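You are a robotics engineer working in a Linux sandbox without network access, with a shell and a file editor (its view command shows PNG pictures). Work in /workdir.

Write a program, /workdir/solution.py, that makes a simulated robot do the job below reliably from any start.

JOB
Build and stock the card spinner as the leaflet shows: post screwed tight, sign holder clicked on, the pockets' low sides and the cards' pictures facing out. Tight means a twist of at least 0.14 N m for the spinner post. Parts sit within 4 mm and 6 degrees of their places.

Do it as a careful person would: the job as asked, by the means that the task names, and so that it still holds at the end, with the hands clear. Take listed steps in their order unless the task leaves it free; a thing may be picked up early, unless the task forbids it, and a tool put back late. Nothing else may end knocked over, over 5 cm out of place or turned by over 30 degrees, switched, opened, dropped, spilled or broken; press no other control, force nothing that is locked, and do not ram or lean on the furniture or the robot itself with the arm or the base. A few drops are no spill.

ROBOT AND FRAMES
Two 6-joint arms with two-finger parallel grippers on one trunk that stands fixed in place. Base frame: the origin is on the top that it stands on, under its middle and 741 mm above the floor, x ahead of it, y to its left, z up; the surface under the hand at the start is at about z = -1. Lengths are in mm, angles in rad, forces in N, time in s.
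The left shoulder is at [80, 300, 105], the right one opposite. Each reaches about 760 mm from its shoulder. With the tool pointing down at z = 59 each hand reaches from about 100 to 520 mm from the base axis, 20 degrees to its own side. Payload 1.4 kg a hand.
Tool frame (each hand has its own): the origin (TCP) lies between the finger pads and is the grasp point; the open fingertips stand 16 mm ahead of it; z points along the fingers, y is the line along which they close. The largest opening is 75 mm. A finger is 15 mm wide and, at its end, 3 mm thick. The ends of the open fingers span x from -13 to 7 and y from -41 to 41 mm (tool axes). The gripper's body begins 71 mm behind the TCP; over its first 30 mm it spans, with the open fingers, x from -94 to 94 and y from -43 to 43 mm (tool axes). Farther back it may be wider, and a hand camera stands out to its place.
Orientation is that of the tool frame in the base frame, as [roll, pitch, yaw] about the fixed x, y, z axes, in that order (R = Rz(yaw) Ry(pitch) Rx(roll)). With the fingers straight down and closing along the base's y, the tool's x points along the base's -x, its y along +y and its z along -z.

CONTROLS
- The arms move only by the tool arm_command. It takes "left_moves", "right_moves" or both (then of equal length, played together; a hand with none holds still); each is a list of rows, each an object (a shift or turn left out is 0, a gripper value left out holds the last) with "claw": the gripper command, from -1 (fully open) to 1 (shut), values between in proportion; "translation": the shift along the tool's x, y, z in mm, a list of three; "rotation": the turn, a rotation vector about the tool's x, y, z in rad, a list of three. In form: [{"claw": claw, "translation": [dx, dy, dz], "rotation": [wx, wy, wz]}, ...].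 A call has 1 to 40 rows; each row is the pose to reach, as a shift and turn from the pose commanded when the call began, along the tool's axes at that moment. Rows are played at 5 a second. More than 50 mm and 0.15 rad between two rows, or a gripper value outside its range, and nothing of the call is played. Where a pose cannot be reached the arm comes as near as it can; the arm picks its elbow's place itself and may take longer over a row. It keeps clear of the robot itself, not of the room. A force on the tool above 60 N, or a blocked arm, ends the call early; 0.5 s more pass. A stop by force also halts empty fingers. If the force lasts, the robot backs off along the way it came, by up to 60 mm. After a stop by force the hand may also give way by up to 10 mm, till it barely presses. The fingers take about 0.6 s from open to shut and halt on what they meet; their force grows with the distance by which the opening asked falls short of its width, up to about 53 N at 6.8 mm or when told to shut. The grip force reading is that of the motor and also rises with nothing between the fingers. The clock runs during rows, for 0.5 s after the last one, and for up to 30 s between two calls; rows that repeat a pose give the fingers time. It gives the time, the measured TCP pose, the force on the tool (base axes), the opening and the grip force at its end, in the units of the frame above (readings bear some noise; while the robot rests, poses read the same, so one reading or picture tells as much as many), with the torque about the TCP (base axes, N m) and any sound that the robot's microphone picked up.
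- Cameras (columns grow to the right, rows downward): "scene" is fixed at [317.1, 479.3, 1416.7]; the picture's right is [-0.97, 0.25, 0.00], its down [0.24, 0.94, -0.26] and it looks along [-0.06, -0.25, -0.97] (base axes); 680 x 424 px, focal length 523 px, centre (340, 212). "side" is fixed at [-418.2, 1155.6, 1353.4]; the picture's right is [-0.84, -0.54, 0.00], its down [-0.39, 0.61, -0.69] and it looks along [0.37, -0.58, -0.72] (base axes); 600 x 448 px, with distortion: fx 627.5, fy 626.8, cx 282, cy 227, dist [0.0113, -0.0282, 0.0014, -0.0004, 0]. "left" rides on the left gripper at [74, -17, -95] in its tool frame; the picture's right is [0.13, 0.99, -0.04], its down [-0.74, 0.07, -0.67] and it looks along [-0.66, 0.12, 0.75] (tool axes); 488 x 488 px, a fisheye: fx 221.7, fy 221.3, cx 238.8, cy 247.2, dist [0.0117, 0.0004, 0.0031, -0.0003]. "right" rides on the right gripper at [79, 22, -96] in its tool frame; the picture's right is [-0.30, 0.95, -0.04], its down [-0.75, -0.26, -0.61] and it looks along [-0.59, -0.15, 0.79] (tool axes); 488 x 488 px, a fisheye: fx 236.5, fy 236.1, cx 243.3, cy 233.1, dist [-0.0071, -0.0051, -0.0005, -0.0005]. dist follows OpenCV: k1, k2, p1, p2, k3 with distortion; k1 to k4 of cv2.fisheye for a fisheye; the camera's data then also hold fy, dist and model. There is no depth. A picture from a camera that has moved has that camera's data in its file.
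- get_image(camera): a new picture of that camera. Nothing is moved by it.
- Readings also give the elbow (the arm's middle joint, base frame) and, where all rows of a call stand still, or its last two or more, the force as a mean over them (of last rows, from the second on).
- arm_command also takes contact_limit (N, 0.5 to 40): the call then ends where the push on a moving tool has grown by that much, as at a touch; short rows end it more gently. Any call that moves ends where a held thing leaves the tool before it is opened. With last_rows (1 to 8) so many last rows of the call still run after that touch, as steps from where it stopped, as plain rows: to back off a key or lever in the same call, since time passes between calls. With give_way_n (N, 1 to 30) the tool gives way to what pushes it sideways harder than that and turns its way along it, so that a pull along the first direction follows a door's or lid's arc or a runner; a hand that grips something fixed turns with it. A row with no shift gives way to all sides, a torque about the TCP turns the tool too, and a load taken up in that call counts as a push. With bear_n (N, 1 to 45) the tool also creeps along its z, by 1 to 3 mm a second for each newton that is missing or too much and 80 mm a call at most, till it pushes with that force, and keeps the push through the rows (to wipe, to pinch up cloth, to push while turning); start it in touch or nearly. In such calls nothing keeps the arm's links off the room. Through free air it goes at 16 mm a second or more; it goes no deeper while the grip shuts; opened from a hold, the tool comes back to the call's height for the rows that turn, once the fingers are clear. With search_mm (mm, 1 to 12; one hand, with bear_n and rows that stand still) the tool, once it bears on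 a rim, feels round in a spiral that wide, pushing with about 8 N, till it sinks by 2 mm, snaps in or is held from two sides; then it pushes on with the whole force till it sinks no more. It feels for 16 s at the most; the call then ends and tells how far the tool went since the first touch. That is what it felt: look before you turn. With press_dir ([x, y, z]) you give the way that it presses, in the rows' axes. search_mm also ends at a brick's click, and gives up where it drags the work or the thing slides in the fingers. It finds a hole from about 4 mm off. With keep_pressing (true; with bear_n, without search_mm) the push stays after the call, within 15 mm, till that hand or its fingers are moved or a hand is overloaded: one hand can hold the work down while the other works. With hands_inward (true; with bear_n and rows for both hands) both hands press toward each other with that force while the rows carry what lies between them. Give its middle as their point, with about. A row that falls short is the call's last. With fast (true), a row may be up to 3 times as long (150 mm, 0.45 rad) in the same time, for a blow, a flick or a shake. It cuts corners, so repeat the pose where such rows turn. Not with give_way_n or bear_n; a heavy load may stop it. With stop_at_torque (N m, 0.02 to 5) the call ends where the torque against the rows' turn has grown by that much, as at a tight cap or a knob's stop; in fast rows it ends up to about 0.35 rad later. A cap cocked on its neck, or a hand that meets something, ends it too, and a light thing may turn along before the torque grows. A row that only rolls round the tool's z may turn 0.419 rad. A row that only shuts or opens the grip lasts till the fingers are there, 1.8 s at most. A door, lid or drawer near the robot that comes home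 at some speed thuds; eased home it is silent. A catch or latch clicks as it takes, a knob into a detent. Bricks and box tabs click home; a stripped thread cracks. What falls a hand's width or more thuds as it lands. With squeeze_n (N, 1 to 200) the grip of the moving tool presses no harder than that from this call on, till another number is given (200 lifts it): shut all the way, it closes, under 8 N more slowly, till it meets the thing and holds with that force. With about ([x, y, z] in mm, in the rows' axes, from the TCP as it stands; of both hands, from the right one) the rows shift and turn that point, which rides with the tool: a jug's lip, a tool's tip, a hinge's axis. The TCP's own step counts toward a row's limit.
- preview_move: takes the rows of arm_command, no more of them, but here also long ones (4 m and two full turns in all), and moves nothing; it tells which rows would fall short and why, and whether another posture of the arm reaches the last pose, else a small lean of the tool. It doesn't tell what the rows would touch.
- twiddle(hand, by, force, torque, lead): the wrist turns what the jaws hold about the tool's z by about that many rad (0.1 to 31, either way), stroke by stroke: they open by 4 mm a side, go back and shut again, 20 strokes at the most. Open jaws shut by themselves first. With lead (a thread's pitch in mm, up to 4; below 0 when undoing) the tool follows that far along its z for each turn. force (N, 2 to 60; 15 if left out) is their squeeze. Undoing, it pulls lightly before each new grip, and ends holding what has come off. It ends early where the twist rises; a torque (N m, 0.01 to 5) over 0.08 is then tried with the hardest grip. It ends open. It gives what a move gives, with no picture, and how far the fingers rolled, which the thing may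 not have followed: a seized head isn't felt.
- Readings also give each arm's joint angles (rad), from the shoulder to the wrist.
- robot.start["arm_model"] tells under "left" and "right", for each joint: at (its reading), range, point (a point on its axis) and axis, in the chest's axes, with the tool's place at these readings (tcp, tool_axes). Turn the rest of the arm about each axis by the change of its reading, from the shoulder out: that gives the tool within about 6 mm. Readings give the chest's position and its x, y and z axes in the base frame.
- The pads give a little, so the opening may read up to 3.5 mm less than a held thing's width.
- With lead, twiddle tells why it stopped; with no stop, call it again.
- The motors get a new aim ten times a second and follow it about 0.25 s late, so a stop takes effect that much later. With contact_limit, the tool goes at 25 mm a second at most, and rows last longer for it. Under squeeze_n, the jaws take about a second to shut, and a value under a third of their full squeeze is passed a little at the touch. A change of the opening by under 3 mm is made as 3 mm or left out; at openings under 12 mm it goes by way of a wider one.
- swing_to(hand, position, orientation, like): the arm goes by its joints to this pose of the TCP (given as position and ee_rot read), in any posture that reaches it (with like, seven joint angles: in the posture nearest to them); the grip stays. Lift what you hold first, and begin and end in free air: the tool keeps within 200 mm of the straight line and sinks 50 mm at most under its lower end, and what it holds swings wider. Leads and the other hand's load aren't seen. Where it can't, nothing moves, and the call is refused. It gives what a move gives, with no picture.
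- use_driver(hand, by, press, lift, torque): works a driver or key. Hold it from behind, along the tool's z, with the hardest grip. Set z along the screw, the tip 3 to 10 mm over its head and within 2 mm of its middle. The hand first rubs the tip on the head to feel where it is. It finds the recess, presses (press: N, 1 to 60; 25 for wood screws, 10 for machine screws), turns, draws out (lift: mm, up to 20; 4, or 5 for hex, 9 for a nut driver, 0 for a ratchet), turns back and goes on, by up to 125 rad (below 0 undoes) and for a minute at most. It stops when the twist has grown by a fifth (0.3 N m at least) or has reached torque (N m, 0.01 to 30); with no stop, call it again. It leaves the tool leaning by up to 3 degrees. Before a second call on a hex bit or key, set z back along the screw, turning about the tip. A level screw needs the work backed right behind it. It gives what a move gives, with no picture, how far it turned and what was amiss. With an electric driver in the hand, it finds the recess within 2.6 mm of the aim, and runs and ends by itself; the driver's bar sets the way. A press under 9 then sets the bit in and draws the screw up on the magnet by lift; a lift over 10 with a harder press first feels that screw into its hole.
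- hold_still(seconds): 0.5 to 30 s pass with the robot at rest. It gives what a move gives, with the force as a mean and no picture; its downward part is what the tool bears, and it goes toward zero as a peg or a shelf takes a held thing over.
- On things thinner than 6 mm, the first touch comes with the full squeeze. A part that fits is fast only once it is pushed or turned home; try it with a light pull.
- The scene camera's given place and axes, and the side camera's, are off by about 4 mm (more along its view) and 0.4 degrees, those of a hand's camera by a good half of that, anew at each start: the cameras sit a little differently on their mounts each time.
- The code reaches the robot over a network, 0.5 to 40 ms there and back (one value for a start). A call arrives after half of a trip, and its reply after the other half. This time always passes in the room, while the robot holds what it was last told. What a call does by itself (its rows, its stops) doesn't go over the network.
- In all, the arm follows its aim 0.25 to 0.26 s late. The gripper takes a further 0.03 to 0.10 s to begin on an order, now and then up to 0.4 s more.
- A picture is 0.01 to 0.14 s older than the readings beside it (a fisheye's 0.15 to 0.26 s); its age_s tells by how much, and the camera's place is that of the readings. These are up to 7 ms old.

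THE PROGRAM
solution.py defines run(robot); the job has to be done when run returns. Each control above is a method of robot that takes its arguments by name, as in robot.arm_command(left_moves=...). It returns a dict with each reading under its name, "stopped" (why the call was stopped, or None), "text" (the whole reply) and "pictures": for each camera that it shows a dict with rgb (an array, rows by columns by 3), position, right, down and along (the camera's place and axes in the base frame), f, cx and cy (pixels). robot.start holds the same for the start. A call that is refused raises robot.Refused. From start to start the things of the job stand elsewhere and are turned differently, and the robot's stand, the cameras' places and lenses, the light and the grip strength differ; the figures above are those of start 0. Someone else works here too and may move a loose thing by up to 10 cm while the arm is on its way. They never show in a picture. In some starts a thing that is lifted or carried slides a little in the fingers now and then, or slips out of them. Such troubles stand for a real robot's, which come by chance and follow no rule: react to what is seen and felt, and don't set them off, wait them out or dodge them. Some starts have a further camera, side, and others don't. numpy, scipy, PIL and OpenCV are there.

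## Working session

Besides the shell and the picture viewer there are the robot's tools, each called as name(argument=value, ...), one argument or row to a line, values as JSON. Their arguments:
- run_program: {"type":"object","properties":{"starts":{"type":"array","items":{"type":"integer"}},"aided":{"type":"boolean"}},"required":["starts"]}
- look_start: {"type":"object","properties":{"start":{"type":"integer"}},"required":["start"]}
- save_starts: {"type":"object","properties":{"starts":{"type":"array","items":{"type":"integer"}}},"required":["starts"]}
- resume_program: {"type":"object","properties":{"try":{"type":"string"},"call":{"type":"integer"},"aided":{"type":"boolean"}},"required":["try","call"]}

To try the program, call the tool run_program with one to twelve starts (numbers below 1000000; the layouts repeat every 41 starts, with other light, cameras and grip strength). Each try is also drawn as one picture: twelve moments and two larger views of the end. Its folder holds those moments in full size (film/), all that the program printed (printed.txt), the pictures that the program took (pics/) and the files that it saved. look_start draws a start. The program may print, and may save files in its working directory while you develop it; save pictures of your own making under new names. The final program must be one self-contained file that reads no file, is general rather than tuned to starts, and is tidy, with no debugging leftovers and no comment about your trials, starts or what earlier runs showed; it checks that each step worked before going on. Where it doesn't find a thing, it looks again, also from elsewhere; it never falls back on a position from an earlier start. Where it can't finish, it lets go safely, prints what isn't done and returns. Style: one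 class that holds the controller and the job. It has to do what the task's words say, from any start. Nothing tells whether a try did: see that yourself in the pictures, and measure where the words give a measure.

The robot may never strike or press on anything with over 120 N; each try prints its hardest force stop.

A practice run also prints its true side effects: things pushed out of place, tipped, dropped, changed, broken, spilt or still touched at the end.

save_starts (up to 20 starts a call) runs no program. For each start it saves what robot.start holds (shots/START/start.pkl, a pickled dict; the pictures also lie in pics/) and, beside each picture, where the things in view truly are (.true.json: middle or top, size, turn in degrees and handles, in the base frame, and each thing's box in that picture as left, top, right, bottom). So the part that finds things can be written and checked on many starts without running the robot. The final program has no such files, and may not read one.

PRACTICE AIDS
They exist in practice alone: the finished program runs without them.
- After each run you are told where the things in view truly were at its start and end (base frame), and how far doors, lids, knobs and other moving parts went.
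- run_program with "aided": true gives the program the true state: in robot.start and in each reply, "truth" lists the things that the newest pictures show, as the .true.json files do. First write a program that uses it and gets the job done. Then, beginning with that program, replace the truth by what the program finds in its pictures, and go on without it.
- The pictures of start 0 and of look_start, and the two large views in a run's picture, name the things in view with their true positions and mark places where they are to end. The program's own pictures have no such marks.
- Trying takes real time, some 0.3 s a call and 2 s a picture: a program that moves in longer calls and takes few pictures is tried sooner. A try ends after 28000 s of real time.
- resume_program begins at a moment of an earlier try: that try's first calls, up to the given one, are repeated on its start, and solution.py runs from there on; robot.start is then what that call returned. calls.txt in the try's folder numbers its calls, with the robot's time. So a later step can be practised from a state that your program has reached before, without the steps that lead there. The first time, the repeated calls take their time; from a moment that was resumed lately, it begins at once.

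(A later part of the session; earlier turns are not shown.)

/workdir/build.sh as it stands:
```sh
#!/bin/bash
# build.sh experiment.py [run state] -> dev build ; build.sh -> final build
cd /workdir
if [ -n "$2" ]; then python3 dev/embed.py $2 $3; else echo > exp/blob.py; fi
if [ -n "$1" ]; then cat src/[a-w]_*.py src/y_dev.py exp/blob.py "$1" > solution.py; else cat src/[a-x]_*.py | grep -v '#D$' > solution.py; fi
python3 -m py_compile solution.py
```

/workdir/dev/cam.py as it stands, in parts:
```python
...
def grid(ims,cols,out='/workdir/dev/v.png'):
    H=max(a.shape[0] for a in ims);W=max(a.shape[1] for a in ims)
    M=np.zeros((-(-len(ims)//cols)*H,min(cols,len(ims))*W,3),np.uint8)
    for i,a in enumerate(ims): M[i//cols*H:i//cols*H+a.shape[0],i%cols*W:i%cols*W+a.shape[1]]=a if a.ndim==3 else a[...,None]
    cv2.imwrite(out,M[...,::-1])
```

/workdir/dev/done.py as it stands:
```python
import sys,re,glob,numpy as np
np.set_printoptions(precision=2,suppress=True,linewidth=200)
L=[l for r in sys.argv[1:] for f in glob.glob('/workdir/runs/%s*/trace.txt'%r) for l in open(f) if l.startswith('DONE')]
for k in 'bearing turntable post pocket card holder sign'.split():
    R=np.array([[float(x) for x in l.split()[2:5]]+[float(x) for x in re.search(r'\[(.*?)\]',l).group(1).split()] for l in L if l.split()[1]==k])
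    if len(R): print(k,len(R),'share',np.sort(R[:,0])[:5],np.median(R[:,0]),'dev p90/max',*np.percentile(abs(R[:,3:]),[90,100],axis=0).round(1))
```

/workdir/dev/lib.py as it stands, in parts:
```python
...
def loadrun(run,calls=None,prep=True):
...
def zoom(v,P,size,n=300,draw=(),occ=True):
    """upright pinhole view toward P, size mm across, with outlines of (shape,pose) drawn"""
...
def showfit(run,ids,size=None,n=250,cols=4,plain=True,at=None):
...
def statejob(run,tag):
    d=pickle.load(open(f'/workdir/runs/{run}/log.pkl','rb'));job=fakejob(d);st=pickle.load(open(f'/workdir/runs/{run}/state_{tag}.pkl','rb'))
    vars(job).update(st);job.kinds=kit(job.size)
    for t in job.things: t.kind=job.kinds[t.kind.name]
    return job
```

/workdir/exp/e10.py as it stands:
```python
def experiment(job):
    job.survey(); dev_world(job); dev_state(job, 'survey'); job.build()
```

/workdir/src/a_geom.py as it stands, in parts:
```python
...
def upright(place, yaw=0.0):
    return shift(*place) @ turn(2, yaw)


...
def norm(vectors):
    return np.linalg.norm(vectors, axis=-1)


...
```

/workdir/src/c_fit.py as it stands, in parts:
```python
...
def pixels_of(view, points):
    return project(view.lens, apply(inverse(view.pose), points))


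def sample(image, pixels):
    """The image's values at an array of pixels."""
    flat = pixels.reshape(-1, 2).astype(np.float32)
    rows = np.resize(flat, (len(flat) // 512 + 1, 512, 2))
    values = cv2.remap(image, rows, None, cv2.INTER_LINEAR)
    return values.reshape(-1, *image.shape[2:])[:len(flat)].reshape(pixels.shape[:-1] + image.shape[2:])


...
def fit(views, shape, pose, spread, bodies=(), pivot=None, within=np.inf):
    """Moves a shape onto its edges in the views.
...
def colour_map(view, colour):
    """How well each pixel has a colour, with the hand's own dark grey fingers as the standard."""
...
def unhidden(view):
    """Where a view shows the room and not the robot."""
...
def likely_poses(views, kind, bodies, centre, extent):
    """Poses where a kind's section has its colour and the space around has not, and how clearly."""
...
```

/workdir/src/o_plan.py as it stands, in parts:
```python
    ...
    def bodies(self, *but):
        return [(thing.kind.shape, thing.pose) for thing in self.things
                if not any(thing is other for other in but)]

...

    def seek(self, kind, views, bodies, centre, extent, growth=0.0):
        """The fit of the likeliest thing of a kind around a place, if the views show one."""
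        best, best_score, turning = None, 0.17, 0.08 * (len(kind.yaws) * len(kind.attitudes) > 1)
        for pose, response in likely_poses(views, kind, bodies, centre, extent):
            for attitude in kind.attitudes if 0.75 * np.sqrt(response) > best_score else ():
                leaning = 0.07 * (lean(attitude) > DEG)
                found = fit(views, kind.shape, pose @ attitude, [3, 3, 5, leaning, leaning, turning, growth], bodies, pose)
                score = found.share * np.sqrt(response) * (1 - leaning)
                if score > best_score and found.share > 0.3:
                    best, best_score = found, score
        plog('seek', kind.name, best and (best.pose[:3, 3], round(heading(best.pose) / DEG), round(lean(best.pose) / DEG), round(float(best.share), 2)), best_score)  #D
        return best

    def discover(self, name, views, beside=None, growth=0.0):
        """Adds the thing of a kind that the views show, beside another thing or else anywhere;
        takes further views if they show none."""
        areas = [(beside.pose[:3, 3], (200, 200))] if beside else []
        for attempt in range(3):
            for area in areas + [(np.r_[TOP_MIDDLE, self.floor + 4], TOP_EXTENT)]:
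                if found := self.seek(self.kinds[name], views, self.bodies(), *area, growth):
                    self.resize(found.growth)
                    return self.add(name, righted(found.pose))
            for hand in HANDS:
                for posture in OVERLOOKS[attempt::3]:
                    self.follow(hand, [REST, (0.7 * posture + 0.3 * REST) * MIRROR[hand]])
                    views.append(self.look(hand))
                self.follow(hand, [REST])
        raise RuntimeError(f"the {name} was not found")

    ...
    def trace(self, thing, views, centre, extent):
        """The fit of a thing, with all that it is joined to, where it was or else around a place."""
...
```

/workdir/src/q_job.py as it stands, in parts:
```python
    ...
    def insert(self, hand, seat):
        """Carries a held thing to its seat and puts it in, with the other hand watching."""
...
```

```bash
cd /workdir && ./build.sh exp/e10.py; dev/tt 043_start273 "seek|LEVEL|world|calib" 160; sed -n '/^def colour/,$p' src/c_fit.py | head -90; grep -n "^def " src/c_fit.py; cat dev/lib.py | cut -c1-220
```

```text
seek turntable array252.77 353.93 0.56 48 0 0.72 0.62
seek foot array376.02 43.87 -6.95 0 0 0.6 0.57
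seek full rack array 339.22 -161.03 -8.34 13 0 0.47 0.31
seek post array327.24 230.23 -0.25 0 0 0.67 0.43
LEVEL 0.56 0.2 0.71 0.16 0.35 -0.03 0.42 0.15
seek holder None 0.17
seek holder None 0.17
seek holder None 0.17
seek holder None 0.17
seek holder None 0.17
seek holder None 0.17
 job.survey; dev_worldjob; dev_statejob survey; job.build
def colour_map(view, colour):
    """How well each pixel has a colour, with the hand's own dark grey fingers as the standard."""
    rgb = cv2.GaussianBlur(view.rgb.astype(np.float32), (0, 0), 0.8) + 2
    tones = np.log(rgb / sample(rgb, view.finger_pixels).mean(0))
    light, red, blue = tones.mean(2), tones[..., 0] - tones[..., 1], tones[..., 2] - tones[..., 1]
    if colour == "pink":
        return ramp(red, 0.18, 0.3) * ramp(blue, 0.03, 0.12)
    if colour == "teal":
        return ramp(red, -0.32, -0.48)
    if colour == "brass":
        return ramp(blue, -0.35, -0.6) * ramp(red, 0.08, 0.22)
    grey = ramp(np.hypot(red, blue - 0.03), 0.15, 0.08)
    grey = grey * ramp(light, 0.5, 0.85) if colour == "white" else grey
    return cv2.morphologyEx(grey, cv2.MORPH_CLOSE, np.ones((5, 5)))


def unhidden(view):
    """Where a view shows the room and not the robot."""
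    if not hasattr(view, "room"):
        rows, columns = np.mgrid[2:view.shown.shape[0]:4, 2:view.shown.shape[1]:4]
        far = apply(view.pose, 900 * sight_lines(view.lens, np.c_[columns.ravel(), rows.ravel()]))
        free = np.float32(~hidden(far, view.pose[:3, 3], view.robot)).reshape(rows.shape)
        view.room = view.shown * cv2.resize(cv2.erode(free, np.ones((3, 3))), view.shown.shape[::-1])
    return view.room


def colour_agreement(views, colour, points):
    """How far the views agree that points have a colour."""
    votes, voters = 0.0, 0.4
    for view in views:
        pixels = pixels_of(view, points)
        weight = sample(unhidden(view), pixels) * np.minimum(400 / norm(points - view.pose[:3, 3]), 1) ** 2
        votes, voters = votes + weight * sample(colour_map(view, colour), pixels), voters + weight
    return np.float32(votes / voters)


def likely_poses(views, kind, bodies, centre, extent):
    """Poses where a kind's section has its colour and the space around has not, and how clearly."""
    cell, section = 3.0, kind.section
    xs, ys = (np.arange(centre[i] - extent[i], centre[i] + extent[i], cell) for i in (0, 1))
    points = np.dstack(np.meshgrid(xs, ys, centre[2] + section.middle[2], indexing="ij"))
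    agreement = colour_agreement(views, kind.colour, points) ** 2
    steps = cell * np.arange(-int(section.reach / cell) - 10, int(section.reach / cell) + 11)
    around = np.dstack(np.meshgrid(steps, steps, section.middle[2], indexing="ij"))

    def mean_over(region):
        return cv2.filter2D(agreement, -1, region / region.sum())

    responses = []
    for yaw in kind.yaws:
        local = apply(turn(2, -yaw), around)
        distance = distance_to(section, local)
        sides = [mean_over((abs(distance - 22) < 6) & (side * local[..., i] > 0))
                 for i in (0, 1) for side in (-1, 1)]
        responses.append(mean_over(distance < 2) - np.max(sides, 0) - 0.5 * np.mean(sides, 0))
    response, poses = np.max(responses, 0), []
    least = max(0.4 * response.max(), 0.03)
    while response.max() > least and len(poses) < 5:
        best = np.unravel_index(response.argmax(), response.shape)
        if all(distance_to(shape, apply(inverse(pose), points[best])) > 4 for shape, pose in bodies):
            yaw = kind.yaws[np.argmax([each[best] for each in responses])]
            poses.append((upright(np.r_[points[best][:2], centre[2]], yaw), response[best]))
        response[norm(points - points[best]) < max(0.3 * section.reach, 20)] = 0
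    return poses


def point_cloud(views, matches):
    """Places of the room that matched features agree on."""
    i, j, here, there = matches
    cameras = np.array([view.pose for view in views])
    a, b = (np.einsum("nij,nj->ni", cameras[k, :3, :3], ways) for k, ways in ((i, here), (j, there)))
    normal, between = np.cross(a, b), cameras[j, :3, 3] - cameras[i, :3, 3]
    depths = (np.cross(between, b) * normal).sum(1) / (norm(normal) ** 2 + 1e-9)
    good = (abs(sight_line_misses(cameras, matches)[0]) < 0.004) & (norm(normal) > 0.15) & (depths > 80)
    for index, view in enumerate(views):
        good[i == index] &= sample(unhidden(view), project(view.lens, here[i == index])) > 0.5
    points = (cameras[i, :3, 3] + depths[:, None] * a)[good]
    return points[KDTree(points).query(points, k=[4])[0][:, 0] < 8]


def print_seen(view, patch, bodies):
    """How much of a flat patch (a grid of points) a view shows, and how dark its fine print is."""
    seen = in_sight(view, patch.reshape(-1, 3), bodies).reshape(patch.shape[:2])
    seen = cv2.erode(np.uint8(seen), np.ones((7, 7))) > 0
    marks = cv2.morphologyEx(sample(view.tones, pixels_of(view, patch)).mean(2), cv2.MORPH_BLACKHAT, np.ones((7, 1)))
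    return seen.mean(), np.percentile(marks[seen], 90) if seen.any() else 0.0
5:def pixels_of(view, points):
9:def sample(image, pixels):
17:def prepare(view):
27:def in_sight(view, points, bodies):
33:def distinct_edges(view, shape, pose, bodies):
48:def find_edges(view, shape, pose, bodies, span):
75:def fit(views, shape, pose, spread, bodies=(), pivot=None, within=np.inf):
116:def ramp(values, zero, one):
120:def colour_map(view, colour):
136:def unhidden(view):
146:def colour_agreement(views, colour, points):
156:def likely_poses(views, kind, bodies, centre, extent):
186:def point_cloud(views, matches):
200:def print_seen(view, patch, bodies):
import sys,pickle,time,glob
import os
_s=''.join(open(_f).read() for _f in sorted(glob.glob('/workdir/src/[a-w]_*.py')));_p='/tmp/all_%d.py'%os.getpid();open(_p,'w').write(_s);exec(compile(_s,_p,'exec'))
from cam import grid
np.set_printoptions(precision=2,suppress=True,linewidth=190)
def loadrun(run,calls=None,prep=True):
    run=glob.glob(f'/workdir/runs/{run}')[0]
    d=pickle.load(open(run+'/log.pkl','rb'));V=[];job=d['job']=fakejob(d)
    F=sorted((int(f.split('/')[-1].split('_')[0]),f) for f in glob.glob(run+'/pics/*.png') if 'left' in f or 'right' in f)[-len(d['views']):]
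    for v,(_,f) in zip(d['views'],F):
        if calls and not calls[0]<=v['call']<=calls[1]: continue
        v=SimpleNamespace(**v);v.rgb=cv2.imread(f)[...,::-1].copy()
        if prep: prepare(v)
        v.pose0=v.pose;job.situate(v);v.tool=true_pose(v.hand,v.joints,d['err'][v.hand]);V.append(v)
    d['views']=V;d['by']={v.call:v for v in V}
    return d
def plane(v,o,a,b,w,h,res=0.2,step=10,T=np.eye(4),dots=True):
    """rectified view of the plane o + X a + Y b, Y upward in the picture"""
    X,Y=np.meshgrid(np.arange(w[0],w[1],res),np.arange(h[1],h[0],-res))
    P=np.array(o)+X[...,None]*np.array(a)+Y[...,None]*np.array(b)
    uv=project(v.lens,apply(inverse(v.pose)@T,P)).astype(np.float32)
    im=cv2.remap(v.rgb,uv[...,0],uv[...,1],cv2.INTER_LANCZOS4)
    if dots:
      for y in range(-300,300,step):
        for x in range(-300,300,step):
            cv2.circle(im,(int((x-w[0])/res),int((h[1]-y)/res)),2 if x==y==0 else 1,(255,0,0),-1)
        if y%(2*step)==0: cv2.putText(im,str(y),(0,int((h[1]-y)/res)+4),0,.35,(255,255,0))
    return im
def side(v,o,w,h,**k):
    a=unit(np.cross(np.array(o)-v.pose[:3,3],UP));return plane(v,o,a,UP,w,h,**k)
def zoom(v,P,size,n=300,draw=(),occ=True):
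    """upright pinhole view toward P, size mm across, with outlines of (shape,pose) drawn"""
    e=v.pose[:3,3];a=unit(np.array(P)-e);r=unit(np.cross(a,UP));d=np.cross(a,r);D=norm(np.array(P)-e);res=size/n
    X,Y=np.meshgrid((np.arange(n)-n/2)*res,(np.arange(n)-n/2)*res)
    uv=pixels_of(v,np.array(P)+X[...,None]*r+Y[...,None]*d).astype(np.float32);im=cv2.remap(v.rgb,uv[...,0],uv[...,1],cv2.INTER_LANCZOS4)
    for k,(s,T) in enumerate(draw):
        E=moved(T,outline(s,apply(inverse(T),e)))[:,:3]
        if occ: E=E[in_sight(v,E,list(draw))]
        E=E-e
        for x,y in zip(E@r/(E@a)*D/res+n/2,E@d/(E@a)*D/res+n/2):
            if 0<=x<n-1 and 0<=y<n-1: im[int(y):int(y)+2,int(x):int(x)+2]=[(255,0,0),(0,0,255),(255,255,0)][k%3]
    return im
def recal(V):
    c,n=calibrate(V)
    for v in V:
        prepare(v);v.tool=true_pose(v.hand,v.joints,c[v.hand]);v.pose=v.tool@nudged(v.mount,c[v.hand].mount);v.robot=gripper(v.tool,getattr(v,'gap',75))
    return c,n

def plog(*a): print(*[round(float(x),2) if isinstance(x,(float,np.floating)) else x for x in a])
def fakejob(d,i=-1):
    job=SpinnerJob(SimpleNamespace(start=d['log'][i][4]))
    for h in HANDS: job.arms[h].error=d['err'][h]
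    return job
def alltruth(V): return list({(t['name'],tuple(t['centre'])):t for v in V for t in v.truth or [] if 'centre' in t}.values())
def showfit(run,ids,size=None,n=250,cols=4,plain=True,at=None):
    run=glob.glob(f'/workdir/runs/{run}')[0].split('/')[-1];X=pickle.load(open(f'/workdir/runs/{run}/log.pkl','rb'))['extra'];ims=[]
    for i in ids:
        x=X[i];d=loadrun(run,calls=(min(x['calls']),max(x['calls'])));K=kit(x['size']);s=K[x['name']].shape
        for c in x['calls'][:2]:
            v=d['by'][c];P=apply(x['pose'],s.middle if at is None else at)
            if plain: ims.append(zoom(v,P,size or 3*s.reach,n))
            ims.append(zoom(v,P,size or 3*s.reach,n,draw=[(s,x['pose'])]+[(K[k].shape,p) for k,p in x['others'] if norm(p[:3,3]-P)<170]))
    grid(ims,cols)
def viewfix(v,V):
    """free pose correction of one view against calibrated views"""
    W=[v]+V;M=match_views(W);k=M[0]==0;M=[m[k] for m in M];C=np.array([w.pose for w in W]);x=np.zeros(6);sp=np.r_[5,5,5,.02,.02,.02]
    for tol in np.r_[np.geomspace(.02,.0015,10),[.0015]*5]:
        C[0]=nudged(v.pose,x);m,J=sight_line_misses(C,M);w=tol/(tol**2+m**2/4);J=J[:,:6]*w[:,None];N=J.T@J+np.diag(sp**-2.);x-=np.linalg.solve(N,J.T@(w*m)+x/sp**2)
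    return x,np.sqrt(np.diag(np.linalg.inv(N))),int((abs(m)<.003).sum())
def plot(x,y,xr,yr,size=(190,130),title=''):
    im=np.full((size[1],size[0],3),255,np.uint8);f=lambda a,b:(int((a-xr[0])/(xr[1]-xr[0])*size[0]),int((yr[1]-b)/(yr[1]-yr[0])*size[1]))
    cv2.line(im,f(xr[0],0),f(xr[1],0),(200,200,200));cv2.line(im,f(0,yr[0]),f(0,yr[1]),(200,200,200));cv2.rectangle(im,(0,0),(size[0]-1,size[1]-1),(0,0,0))
    for a,b in zip(x,y): cv2.circle(im,f(a,np.clip(b,*yr)),1,(0,0,200),-1)
    cv2.putText(im,title,(3,12),0,.4,(0,0,0));return im
def dev_fit(*a): pass
def dev_err(*a): return ''
DEV=SimpleNamespace(miss=[])
def statejob(run,tag):
    d=pickle.load(open(f'/workdir/runs/{run}/log.pkl','rb'));job=fakejob(d);st=pickle.load(open(f'/workdir/runs/{run}/state_{tag}.pkl','rb'))
    vars(job).update(st);job.kinds=kit(job.size)
    for t in job.things: t.kind=job.kinds[t.kind.name]
    return job
```

```bash
cd /workdir/dev && rm -f v.png && cat > t53.py <<'E'
from lib import *
run='043_start273';d=loadrun(run);job=statejob(run,'fail');V=d['views'];print(len(V),job.size,job.floor,job.post.pose[:3,3])
P=np.array([273,215,12.])
K=job.kinds['holder']
for pose,r in likely_poses(V,K,job.bodies(),job.post.pose[:3,3],(200,200)):
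    f=fit(V,K.shape,pose,[3,3,5,0,0,0,0],job.bodies(),pose);print(pose[:3,3],r,f.share,f.count,f.pose[:3,3])
W=sorted([v for v in V if sample(unhidden(v),pixels_of(v,P[None]))[0]>.5],key=lambda v:norm(v.pose[:3,3]-P))
ims=[]
for v in W[:5]:
    ims.append(zoom(v,P,100,200,draw=[(K.shape,upright([273,215,0]))]))
for v in W[:5]:
    w=SimpleNamespace(**vars(v));w.rgb=np.uint8(255*colour_map(v,'pink'))[...,None].repeat(3,2);ims.append(zoom(w,P,100,200))
for v in W[:12]:
    rgb=cv2.GaussianBlur(v.rgb.astype(np.float32),(0,0),.8)+2;f=sample(rgb,v.finger_pixels).mean(0);c=sample(rgb,pixels_of(v,P[None]+[0,0,5]))[0];t=np.log(c/f);print(v.hand,v.call,f.round(),c.round(),(t[[0,2]]-t[1]))
grid(ims,5)
E
python3 t53.py
```

```text
57 0.8799364937969333 -6.36851434583207 [326.36 229.67   0.66]
left 78 [63. 60. 53.] [135.  80.  79.] [0.48 0.11]
right 94 [53. 48. 47.] [97. 44. 52.] [0.67 0.18]
left 69 [62. 59. 52.] [175. 113. 112.] [0.39 0.11]
right 97 [82. 73. 75.] [182.  99. 107.] [0.5  0.06]
left 168 [61. 58. 52.] [48. 16. 14.] [1.06 0.02]
left 72 [59. 56. 50.] [232. 152. 148.] [0.38 0.1 ]
left 36 [62. 59. 53.] [114.  65.  65.] [0.52 0.11]
left 181 [62. 59. 53.] [113.  65.  65.] [0.51 0.12]
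left 125 [58. 56. 50.] [99. 54. 54.] [0.56 0.11]
left 75 [52. 50. 43.] [188. 130. 128.] [0.34 0.14]
left 116 [56. 55. 48.] [136.  80.  79.] [0.5  0.11]
left 119 [59. 57. 50.] [110.  61.  59.] [0.56 0.1 ]
```

View /workdir/dev/v.png

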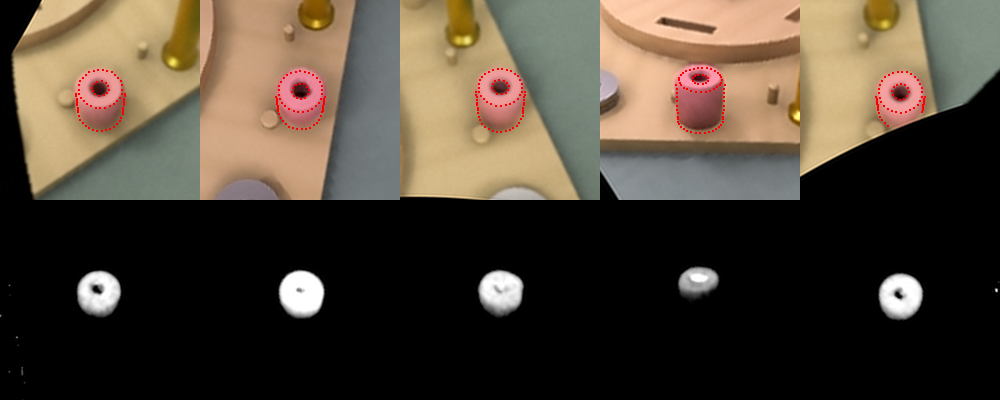

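```bash
cd /workdir/dev && python3 - <<'E'
import sys; sys.path.insert(0,'/workdir/dev'); from ed import *
sub('c_fit.py','''    least = max(0.4 * response.max(), 0.03)
    while response.max() > least and len(poses) < 5:
''','''    while response.max() > max([0.03] + [0.4 * clear for _, clear in poses]) and len(poses) < 5:
''')
E
python3 t53.py | head -4; cat > t54.py <<'E'
import re,glob,sys,numpy as np,collections
D=collections.defaultdict(list)
for f in sorted(glob.glob('/workdir/runs/0[34]*/trace.txt')):
    for l in open(f):
        if l.startswith('STATE'): break
        if l.startswith('seek') and 'None' not in l: D[l.split()[1]].append((float(l.split()[-1]),float(l.split()[-2].strip(')')),f.split('/')[3]))
for k,v in D.items(): print(k,len(v),np.median([x[0] for x in v]),sorted(v)[:4])
E
python3 t54.py
```

```text
57 0.8799364937969333 -6.36851434583207 [326.36 229.67   0.66]
[273.36 215.67   0.66] 0.3417515 0.6186095539066401 1750 [272.12 215.02   1.61]
left 78 [63. 60. 53.] [135.  80.  79.] [0.48 0.11]
right 94 [53. 48. 47.] [97. 44. 52.] [0.67 0.18]
turntable 30 0.54 [(0.25, 0.54, '043_start245'), (0.26, 0.54, '041_start245'), (0.33, 0.64, '031_start204'), (0.34, 0.39, '031_start153')]
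foot 28 0.52 [(0.37, 0.42, '043_start245'), (0.38, 0.43, '041_start245'), (0.45, 0.49, '031_start204'), (0.48, 0.51, '041_start238')]
full 28 0.34 [(0.21, 0.33, '043_start245'), (0.22, 0.34, '041_start245'), (0.28, 0.39, '031_start204'), (0.28, 0.41, '043_start274')]
post 28 0.47 [(0.28, 0.49, '043_start245'), (0.29, 0.51, '041_start245'), (0.34, 0.55, '031_start131'), (0.36, 0.56, '043_start248')]
holder 27 0.49 [(0.28, 0.48, '043_start245'), (0.3, 0.47, '041_start245'), (0.31, 0.49, '031_start198'), (0.33, 0.55, '031_start131')]
bearing 27 0.47 [(0.2, 0.35, '031_start198'), (0.24, 0.45, '041_start239'), (0.34, 0.45, '043_start245'), (0.37, 0.51, '031_start204')]
sign 27 0.36 [(0.21, 0.41, '031_start153'), (0.24, 0.38, '041_start232'), (0.25, 0.54, '043_start232'), (0.3, 0.48, '043_start274')]
fallen 2 0.435 [(0.43, 0.64, '039_start191'), (0.44, 0.64, '038_start191')]
```

```bash
cd /workdir && python3 - <<'E'
import sys; sys.path.insert(0,'/workdir/dev'); from ed import *
sub('o_plan.py','''    def seek(self, kind, views, bodies, centre, extent, growth=0.0):
        """The fit of the likeliest thing of a kind around a place, if the views show one."""
        best, best_score, turning = None, 0.17, 0.08''','''    def seek(self, kind, views, bodies, centre, extent, growth=0.0, least=0.17):
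        """The fit of the likeliest thing of a kind around a place, if the views show one clearly enough."""
        best, best_score, turning = None, least, 0.08''')
sub('o_plan.py','if score > best_score and found.share > 0.3:','if score > best_score and found.share > least + 0.13:')
sub('o_plan.py','''        for attempt in range(3):
            for area''','''        for attempt, least in enumerate((0.17, 0.14, 0.11)):
            for area''')
sub('o_plan.py','self.bodies(), *area, growth):','self.bodies(), *area, growth, least):')
E
grep -B42 -m1 "^MISHAP" runs/043_start241/trace.txt | grep -v "anchor\|^stack" | sed 's/share \[\([0-9. ]\{20,\}\)\] /share.. /' | cut -c1-150; grep -A200 -m1 "^MISHAP" runs/043_start241/trace.txt | grep -E "^(TRACE|FOUND|MOVE|DONE|PECK|HOME)" | head -9 | cut -c1-150
```

```text
fit 92 pocket [676, 678] share [0.45] 407 d [ 1.8  0.3 -0.5 -0.1 -0.3 -0.2] err [-4.5  1.   1.5] yaw 1 tilt 0.6/1
fit 93 pocket [676, 678] share.. 349 d [ 0.5 -0.4  8.5 -0.1 -0.9  0.2] err [ -4.2   0.1 -27.8] yaw 0 tilt 1.2/1
   settle [-2.   1.1  0.6] [ 0.1 -0.   0.4] bias [-2.   1.1  0.6]
fit 94 pocket [682, 684] share [0.44] 443 d [ 0.3  0.3  1.9 -0.1 -0.6  0.1] err [ -4.8   1.3 -29.7] yaw -1 tilt 0.7/1
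fit 95 pocket [682, 684] share.. 442 d [-0.3  0.1  5.9 -0.1 -0.7  0. ] err [ -4.8   1.2 -28.8] yaw -1 tilt 0.8/1
  685 l glide<enter 2 [216.4 253.5 141.7] lag [ 4.5 -1.6 -3.5] F [ 0  0 -1] Tz 0.0 gap 3.0 35.7 t 1120.2
  686 l glide<enter 2 [216.3 253.6 141.3] lag [ 4.2 -2.  -0.9] F [ 1  0 -1] Tz -0.03 gap 3.0 36.0 t 1121.1
  687 l glide<enter 2 [213.6 254.5 139.2] lag [ 3.3 -1.7  0. ] F [0 0 0] Tz 0.01 gap 3.0 35.4 t 1122.0
  688 l glide<enter 2 [212.2 255.2 136.9] lag [ 1.9 -0.9  0.8] F [1 0 1] Tz -0.03 gap 3.0 35.7 t 1123.0
  689 l glide<enter 2 [212.8 254.9 133.5] lag [ 2.4 -1.2  0.4] F [0 0 0] Tz 0.01 gap 3.0 35.2 t 1123.9
  690 l glide<enter 2 [212.6 254.9 130. ] lag [ 2.3 -1.  -0.1] F [0 0 0] Tz 0.02 gap 3.0 35.8 t 1124.9
  691 l glide<enter 2 [211.4 255.2 126.8] lag [ 1.1 -0.7 -0.3] F [ 0 -1  1] Tz -0.02 gap 3.0 35.5 t 1125.8
PECK pocket [np.float64(0.1), np.float64(-0.2)] [ 0.9 -3.1  1.9] aim 1.39 mouth 10.39
  692 l glide<slide_home 2 [212.2 255.1 123.9] lag [ 1.8 -1.1  0.2] F [1 1 0] Tz 0.0 gap 3.0 35.6 t 1126.7
  693 l glide<slide_home 2 [215.  253.6 120.8] lag [ 4.7 -2.1 -3. ] F [0 0 0] Tz -0.01 gap 3.0 35.5 t 1127.7
HOME [ 0.   2.2 -4.5] 2.17
  694 l let_go<carry_out 1 [213.1 254.4 121.9] lag [ 2.7 -1.7 -1.9] F [1 0 0] Tz -0.03 gap 3.0 35.8 t 1128.4
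  695 l let_go<carry_out 1 [213.  253.6 121.7] lag [ 0.8 -1.5 -0.8] F [ 0  0 -1] Tz -0.02 gap 3.0 36.0 t 1129.2
  696 l move_fingers<let_go 4 [213.1 253.6 121.7] lag [ 0.9 -1.3 -0.8] F [0 0 0] Tz 0.02 gap 17.1 0.0 t 1130.7
  697 l glide<let_go 2 [212.1 253.9 122.3] lag [ 2.6 -1.5 -1.1] F [2 0 1] Tz 0.0 gap 17.1 0.0 t 1131.7
fit 96 pocket [699, 701] share [0.49] 396 d [-3.7  0.3 -1.9  0.2  0.1 -0.3] err [-2.5  3.9 -0.8] yaw 0 tilt 0.3/0
fit 97 pocket [699, 701] share [0.47 0.38 0.38] 404 d [-2.1 -0.1 -4.6 -0.   2.1 -0.1] err [-4.1  2.1  1.4] yaw 0 tilt 2.1/0
fit 98 pocket [699, 701] share.. 379 d [-4.  -1.  -6.3 -8.5 -0.2 -1.3] err [-4.   2.4  0.2] yaw 0 tilt 7.8/0
DONE pocket 0.6 379 0.6 [-4.8 -0.1 -0.6  0.4  7.7 -0.1] err [-4.6  1.   1.1] yaw 0 tilt 0.0/0 set()
MISHAP the pocket does not sit right call 701
TRACE turntable [0.59 0.6 ]
FOUND turntable 0.59 3232 [ 1.5 -0.3 -1.5 -0.  -0.  -0.2] err [-3.3  0.1 -0.6] yaw 0 tilt 0.0/0
TRACE pocket [0.56 0.47]
FOUND pocket 0.56 722 [-1.  -4.1 -0.1 -5.7  4.6  0.1] err [-3.   0.7  0.4] yaw 0 tilt 0.5/0
MOVE pocket left 1.05 to turntable pitch -8 [-4. 16. 51.] swivel 0 call 741 t 1225.0
PECK pocket [np.float64(-0.0), np.float64(-0.1)] [ 0.1 -0.6  2.1] aim 1.39 mouth 10.39
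HOME [-0.4  0.3 -0.9] 2.17
DONE pocket 0.61 428 0.61 [-1.6 -0.5  0.5 -0.3  1.9 -0.2] err [-4.8  0.6  0.8] yaw 0 tilt 0.0/0 set()
MOVE pocket left 1.53 to turntable pitch 8 [-4.  0. 51.] swivel 0 call 799 t 1329.2
```

```bash
cd /workdir && python3 dev/done.py 043 2>&1 | cut -c1-220 | head -30; grep -B12 -m1 "^MISHAP" runs/043_start248/trace.txt | cut -c1-130 | tail -7;  grep -A200 -m1 "^MISHAP" runs/043_start248/trace.txt | grep -E "^(TRACE|FOUND|MOVE|DONE|PECK|HOME)" | head -7 | cut -c1-150
```

```text
bearing 7 share [0.5  0.52 0.53 0.53 0.53] 0.53 dev p90/max [0.1 0.3 0.8 0.5 0.7 0. ] [0.2 0.4 0.9 0.6 0.8 0. ]
turntable 7 share [0.7  0.7  0.72 0.75 0.75] 0.75 dev p90/max [0.2 0.1 0.2 0.2 0.2 0.1] [0.2 0.1 0.3 0.2 0.3 0.2]
post 7 share [0.57 0.6  0.6  0.68 0.69] 0.68 dev p90/max [0.2 0.4 0.6 0.4 0.3 0. ] [0.3 0.5 0.7 0.5 0.4 0. ]
pocket 36 share [0.46 0.46 0.47 0.48 0.49] 0.635 dev p90/max [0.6 0.7 1.2 0.4 1.  0.5] [4.8 1.1 1.7 0.8 7.7 1. ]
card 35 share [0.47 0.5  0.52 0.53 0.54] 0.62 dev p90/max [1.3 0.8 1.  0.6 3.  0.9] [1.9 1.  1.7 0.8 4.3 1.2]
holder 10 share [0.53 0.53 0.54 0.56 0.56] 0.565 dev p90/max [0.2 0.3 0.1 0.3 0.4 0. ] [0.3 0.4 0.4 0.4 0.6 0. ]
sign 7 share [0.17 0.4  0.44 0.46 0.49] 0.46 dev p90/max [0.8 1.1 2.8 1.3 1.  0.5] [1.2 1.3 3.6 1.5 1.4 0.7]
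   settle [-0.   1.1 -1.5] bias [0. 0. 0.]
  115 l glide<take_hold 4 [214.  287.5  23.3] lag [ 0.7 -0.9  1.4] F [-1  0  2] Tz -0.02 gap 56.1 0.1 t 220.3
   settle [-0.1  0.7 -1.3] [-1.   0.8 -0.2] [ 0.5 -0.1  0.6] bias [-0.8  1.3 -1.5]
  119 l move_fingers<take_hold 4 [213.4 288.9  17.2] lag [ 0.8 -0.3  0.8] F [0 0 1] Tz 0.05 gap 37.2 34.9 t 226.2
  120 l glide<lift 6 [213.5 290.1  35.2] lag [ 0.6  0.5 -0.6] F [ 1 -1  0] Tz 0.06 gap 19.8 0.0 t 228.0 stopped in row 6 (left han
  121 l aim_afresh<glide 0 [213.6 290.5  35.1] lag [ 0.1  0.3 -0.1] F [0 0 1] Tz -0.04 gap 0.0 0.0 t 228.7
MISHAP the bearing is not between the fingers call 121
TRACE foot [0.57 0.57]
FOUND foot 0.57 1240 [-0.3 -0.2  0.9  0.   0.   0. ] err [-4.1  3.1 -0.4] tilt 0.0/0
TRACE bearing [0.58 0.58]
FOUND bearing 0.59 452 [-1.2  0.2  0.7 -1.  -1.4  0. ] err [-4.7  2.9 -1.7] tilt 1.8/0
MOVE bearing left 0.39 to foot pitch 24 [ 0.  0. 11.] swivel 0 call 160 t 297.8
PECK bearing [np.float64(0.0), np.float64(0.5)] [-0.2  0.4 46.5] aim 44.67 mouth 53.55
HOME [-0.8  0.9 -0.4] 4.49
```

```bash
cd /workdir/dev && rm -f v.png && grep "^fit 9[35] " ../runs/043_start241/trace.txt | cut -c1-200; python3 -c "
from lib import *
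showfit('043_start241',[92,93,96,98],size=150,n=250,cols=4)"; sed -n 1,114p ../src/c_fit.py
```

```text
fit 93 pocket [676, 678] share [0.26 0.38 0.45 0.43 0.26 0.25 0.39 0.45 0.44 0.28 0.24 0.47 0.46 0.45 0.26 0.24 0.29 0.32 0.3  0.26 0.27 0.25 0.33 0.26 0.26 0.28 0.38 0.5  0.31 0.29] 349 d [ 0.5 -0.4 
fit 95 pocket [682, 684] share [0.28 0.32 0.44 0.36 0.27 0.28 0.4  0.44 0.37 0.27 0.28 0.29 0.44 0.36 0.28 0.25 0.28 0.36 0.34 0.29 0.25 0.28 0.35 0.36 0.29 0.29 0.3  0.35 0.32 0.29] 442 d [-0.3  0.1 


# ---------------------------------------------------------------------------- fitting

def pixels_of(view, points):
    return project(view.lens, apply(inverse(view.pose), points))


def sample(image, pixels):
    """The image's values at an array of pixels."""
    flat = pixels.reshape(-1, 2).astype(np.float32)
    rows = np.resize(flat, (len(flat) // 512 + 1, 512, 2))
    values = cv2.remap(image, rows, None, cv2.INTER_LINEAR)
    return values.reshape(-1, *image.shape[2:])[:len(flat)].reshape(pixels.shape[:-1] + image.shape[2:])


def prepare(view):
    """Adds to a view the tones that edges are sought in, and where it shows anything."""
    view.tones = cv2.GaussianBlur(np.log(view.rgb.astype(np.float32) + 30), (0, 0), 0.6)
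    rows, columns = np.indices(view.rgb.shape[:2])
    off_centre = norm(np.dstack([columns, rows]) - view.lens.centre)
    lit = np.percentile(off_centre[cv2.medianBlur(view.rgb, 5).max(2) > 25], 99.9) - 9
    view.shown = cv2.erode(np.float32(off_centre < lit), np.ones((7, 7)), borderValue=0)
    return view


def in_sight(view, points, bodies):
    seen = sample(view.shown, pixels_of(view, points)) > 0.5
    seen[seen] = ~hidden(points[seen], view.pose[:3, 3], view.robot + bodies)
    return seen


def distinct_edges(view, shape, pose, bodies):
    """The visible outline of a posed shape, less the creases that blur into its silhouette."""
    eye = view.pose[:3, 3]
    edges = moved(pose, outline(shape, apply(inverse(pose), eye)))
    edges = edges[in_sight(view, edges[:, :3], bodies + [(shape, pose)])]
    sights = edges[:, :3] - eye
    across = unit(np.cross(sights, edges[:, 3:]))

    def flanked(by):
        return np.all([hidden(eye + 2 * (sights + side * by * across), eye, [(shape, pose)])
                       for side in (-1, 1)], 0)

    return edges[~flanked(0.3) | flanked(2.2 * norm(sights)[:, None] / view.lens.focal[0])]


def find_edges(view, shape, pose, bodies, span):
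    """The picture's strongest edges within a span (mm) across the outline of a posed shape.

    For each point of the outline it gives the point, its shift in the picture per mm that it
    moves, and the edges' offsets (pixels) and strengths."""
    edges = distinct_edges(view, shape, pose, bodies)
    pixels = pixels_of(view, edges[:, :3])
    slopes = pixels_of(view, edges[:, None, :3] + np.eye(3)) - pixels[:, None]
    along = unit(np.einsum("ni,nij->nj", edges[:, 3:], slopes))
    across = along[:, ::-1] * [1, -1]
    slopes = np.einsum("nij,nj->ni", slopes, across)
    reach = min(3 + np.ceil(span * norm(slopes).max(initial=0)), 30)
    steps = np.arange(-reach - 1, reach + 1.1, 0.5)
    lines = pixels[:, None] + steps[:, None] * across[:, None]
    tones = sum(sample(view.tones, lines + side * along[:, None]) for side in (-1, 0, 1)) / 3
    change = tones[:, 2:] - tones[:, :-2]
    grey = change.mean(2)
    change = np.hypot(grey, 1.5 * norm(change - grey[..., None]))
    before, at, after = change[:, :-2], change[:, 1:-1], change[:, 2:]
    peaks = at * (at > before) * (at >= after) * (sample(view.shown, lines[:, 2:-2]) > 0.5)
    offsets = steps[2:-2] + np.clip(0.25 * (after - before) / (2 * at - before - after + 1e-9), -1, 1)
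    strengths = peaks ** 2 / (peaks ** 2 + 0.035 ** 2)
    best = np.argsort(-strengths * (1 - 0.3 * abs(offsets) / reach), axis=1)[:, :5]
    return (edges[:, :3], slopes, np.take_along_axis(offsets, best, 1),
            np.take_along_axis(strengths, best, 1))


def fit(views, shape, pose, spread, bodies=(), pivot=None, within=np.inf):
    """Moves a shape onto its edges in the views.

    The spread tells how far it may shift and turn, in the frame of the pivot (its own, if none is
    given), and grow; only edges within a distance of the pivot count. The result holds the pose,
    the growth, and the share of the outline that lies on edges."""
    spread, total, rng = np.maximum(spread, 1e-6), np.zeros(7), np.random.default_rng(0)
    start, bodies = pose if pivot is None else pivot, list(bodies)
    axes, local = start[:3, :3], inverse(start) @ pose
    span = 2 * (spread[:3].max() + spread[3:].max() * shape.reach / 2)
    for width in (1.0, 0.4, 0.15, 0.0, 0.0):
        found = [find_edges(view, shape, pose, bodies, width * span + abs(total[6]) * shape.reach)
                 for view in views]
        found = [np.concatenate(each) for each in zip(*found)]
        points, slopes, offsets, strengths = (each[norm(found[0] - start[:3, 3]) < within] for each in found)
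        levers, slopes = (points - apply(start, total[:3])) @ axes, slopes @ axes
        jacobian = np.hstack([slopes, np.cross(levers, slopes), (levers * slopes).sum(1)[:, None]])
        offsets = offsets - jacobian[:, 6:] * total[6]
        blur = np.maximum(0.8, 0.3 * width * norm(jacobian * spread))[:, None]
        step = np.zeros(7)
        if width:
            some = rng.permutation(len(points))[:500]
            tries = np.vstack([step, rng.normal(size=(500, 7)) * spread * width])
            misses = ((tries @ jacobian[some].T)[..., None] - offsets[some]) / blur[some]
            scores = (strengths[some] / (1 + misses ** 2)).max(2).sum(1)
            step = tries[np.argmax(scores * (1 - 0.004 * norm((total + tries) / spread) ** 2))]
        for tolerance in np.geomspace(1.3, 0.7, 6):
            misses = offsets - (jacobian @ step)[:, None]
            weights = strengths * np.exp(-0.5 * (misses / (tolerance * blur)) ** 2)
            share = weights.max(1).sum() / (len(points) + 1)
            weights *= strengths / (weights.sum(1)[:, None] + 0.15) / (2 * blur) ** 2
            normal = jacobian.T * weights.sum(1) @ jacobian + np.diag(spread ** -2)
            step = step + np.linalg.solve(normal, jacobian.T @ (weights * misses).sum(1)
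                                          - (total + step) / spread ** 2)
        total = total + step
        pose = start @ to_pose(total) @ local
    return SimpleNamespace(pose=pose, growth=total[6], share=share, count=len(points), change=total)


# ---------------------------------------------------------------------------- finding
```

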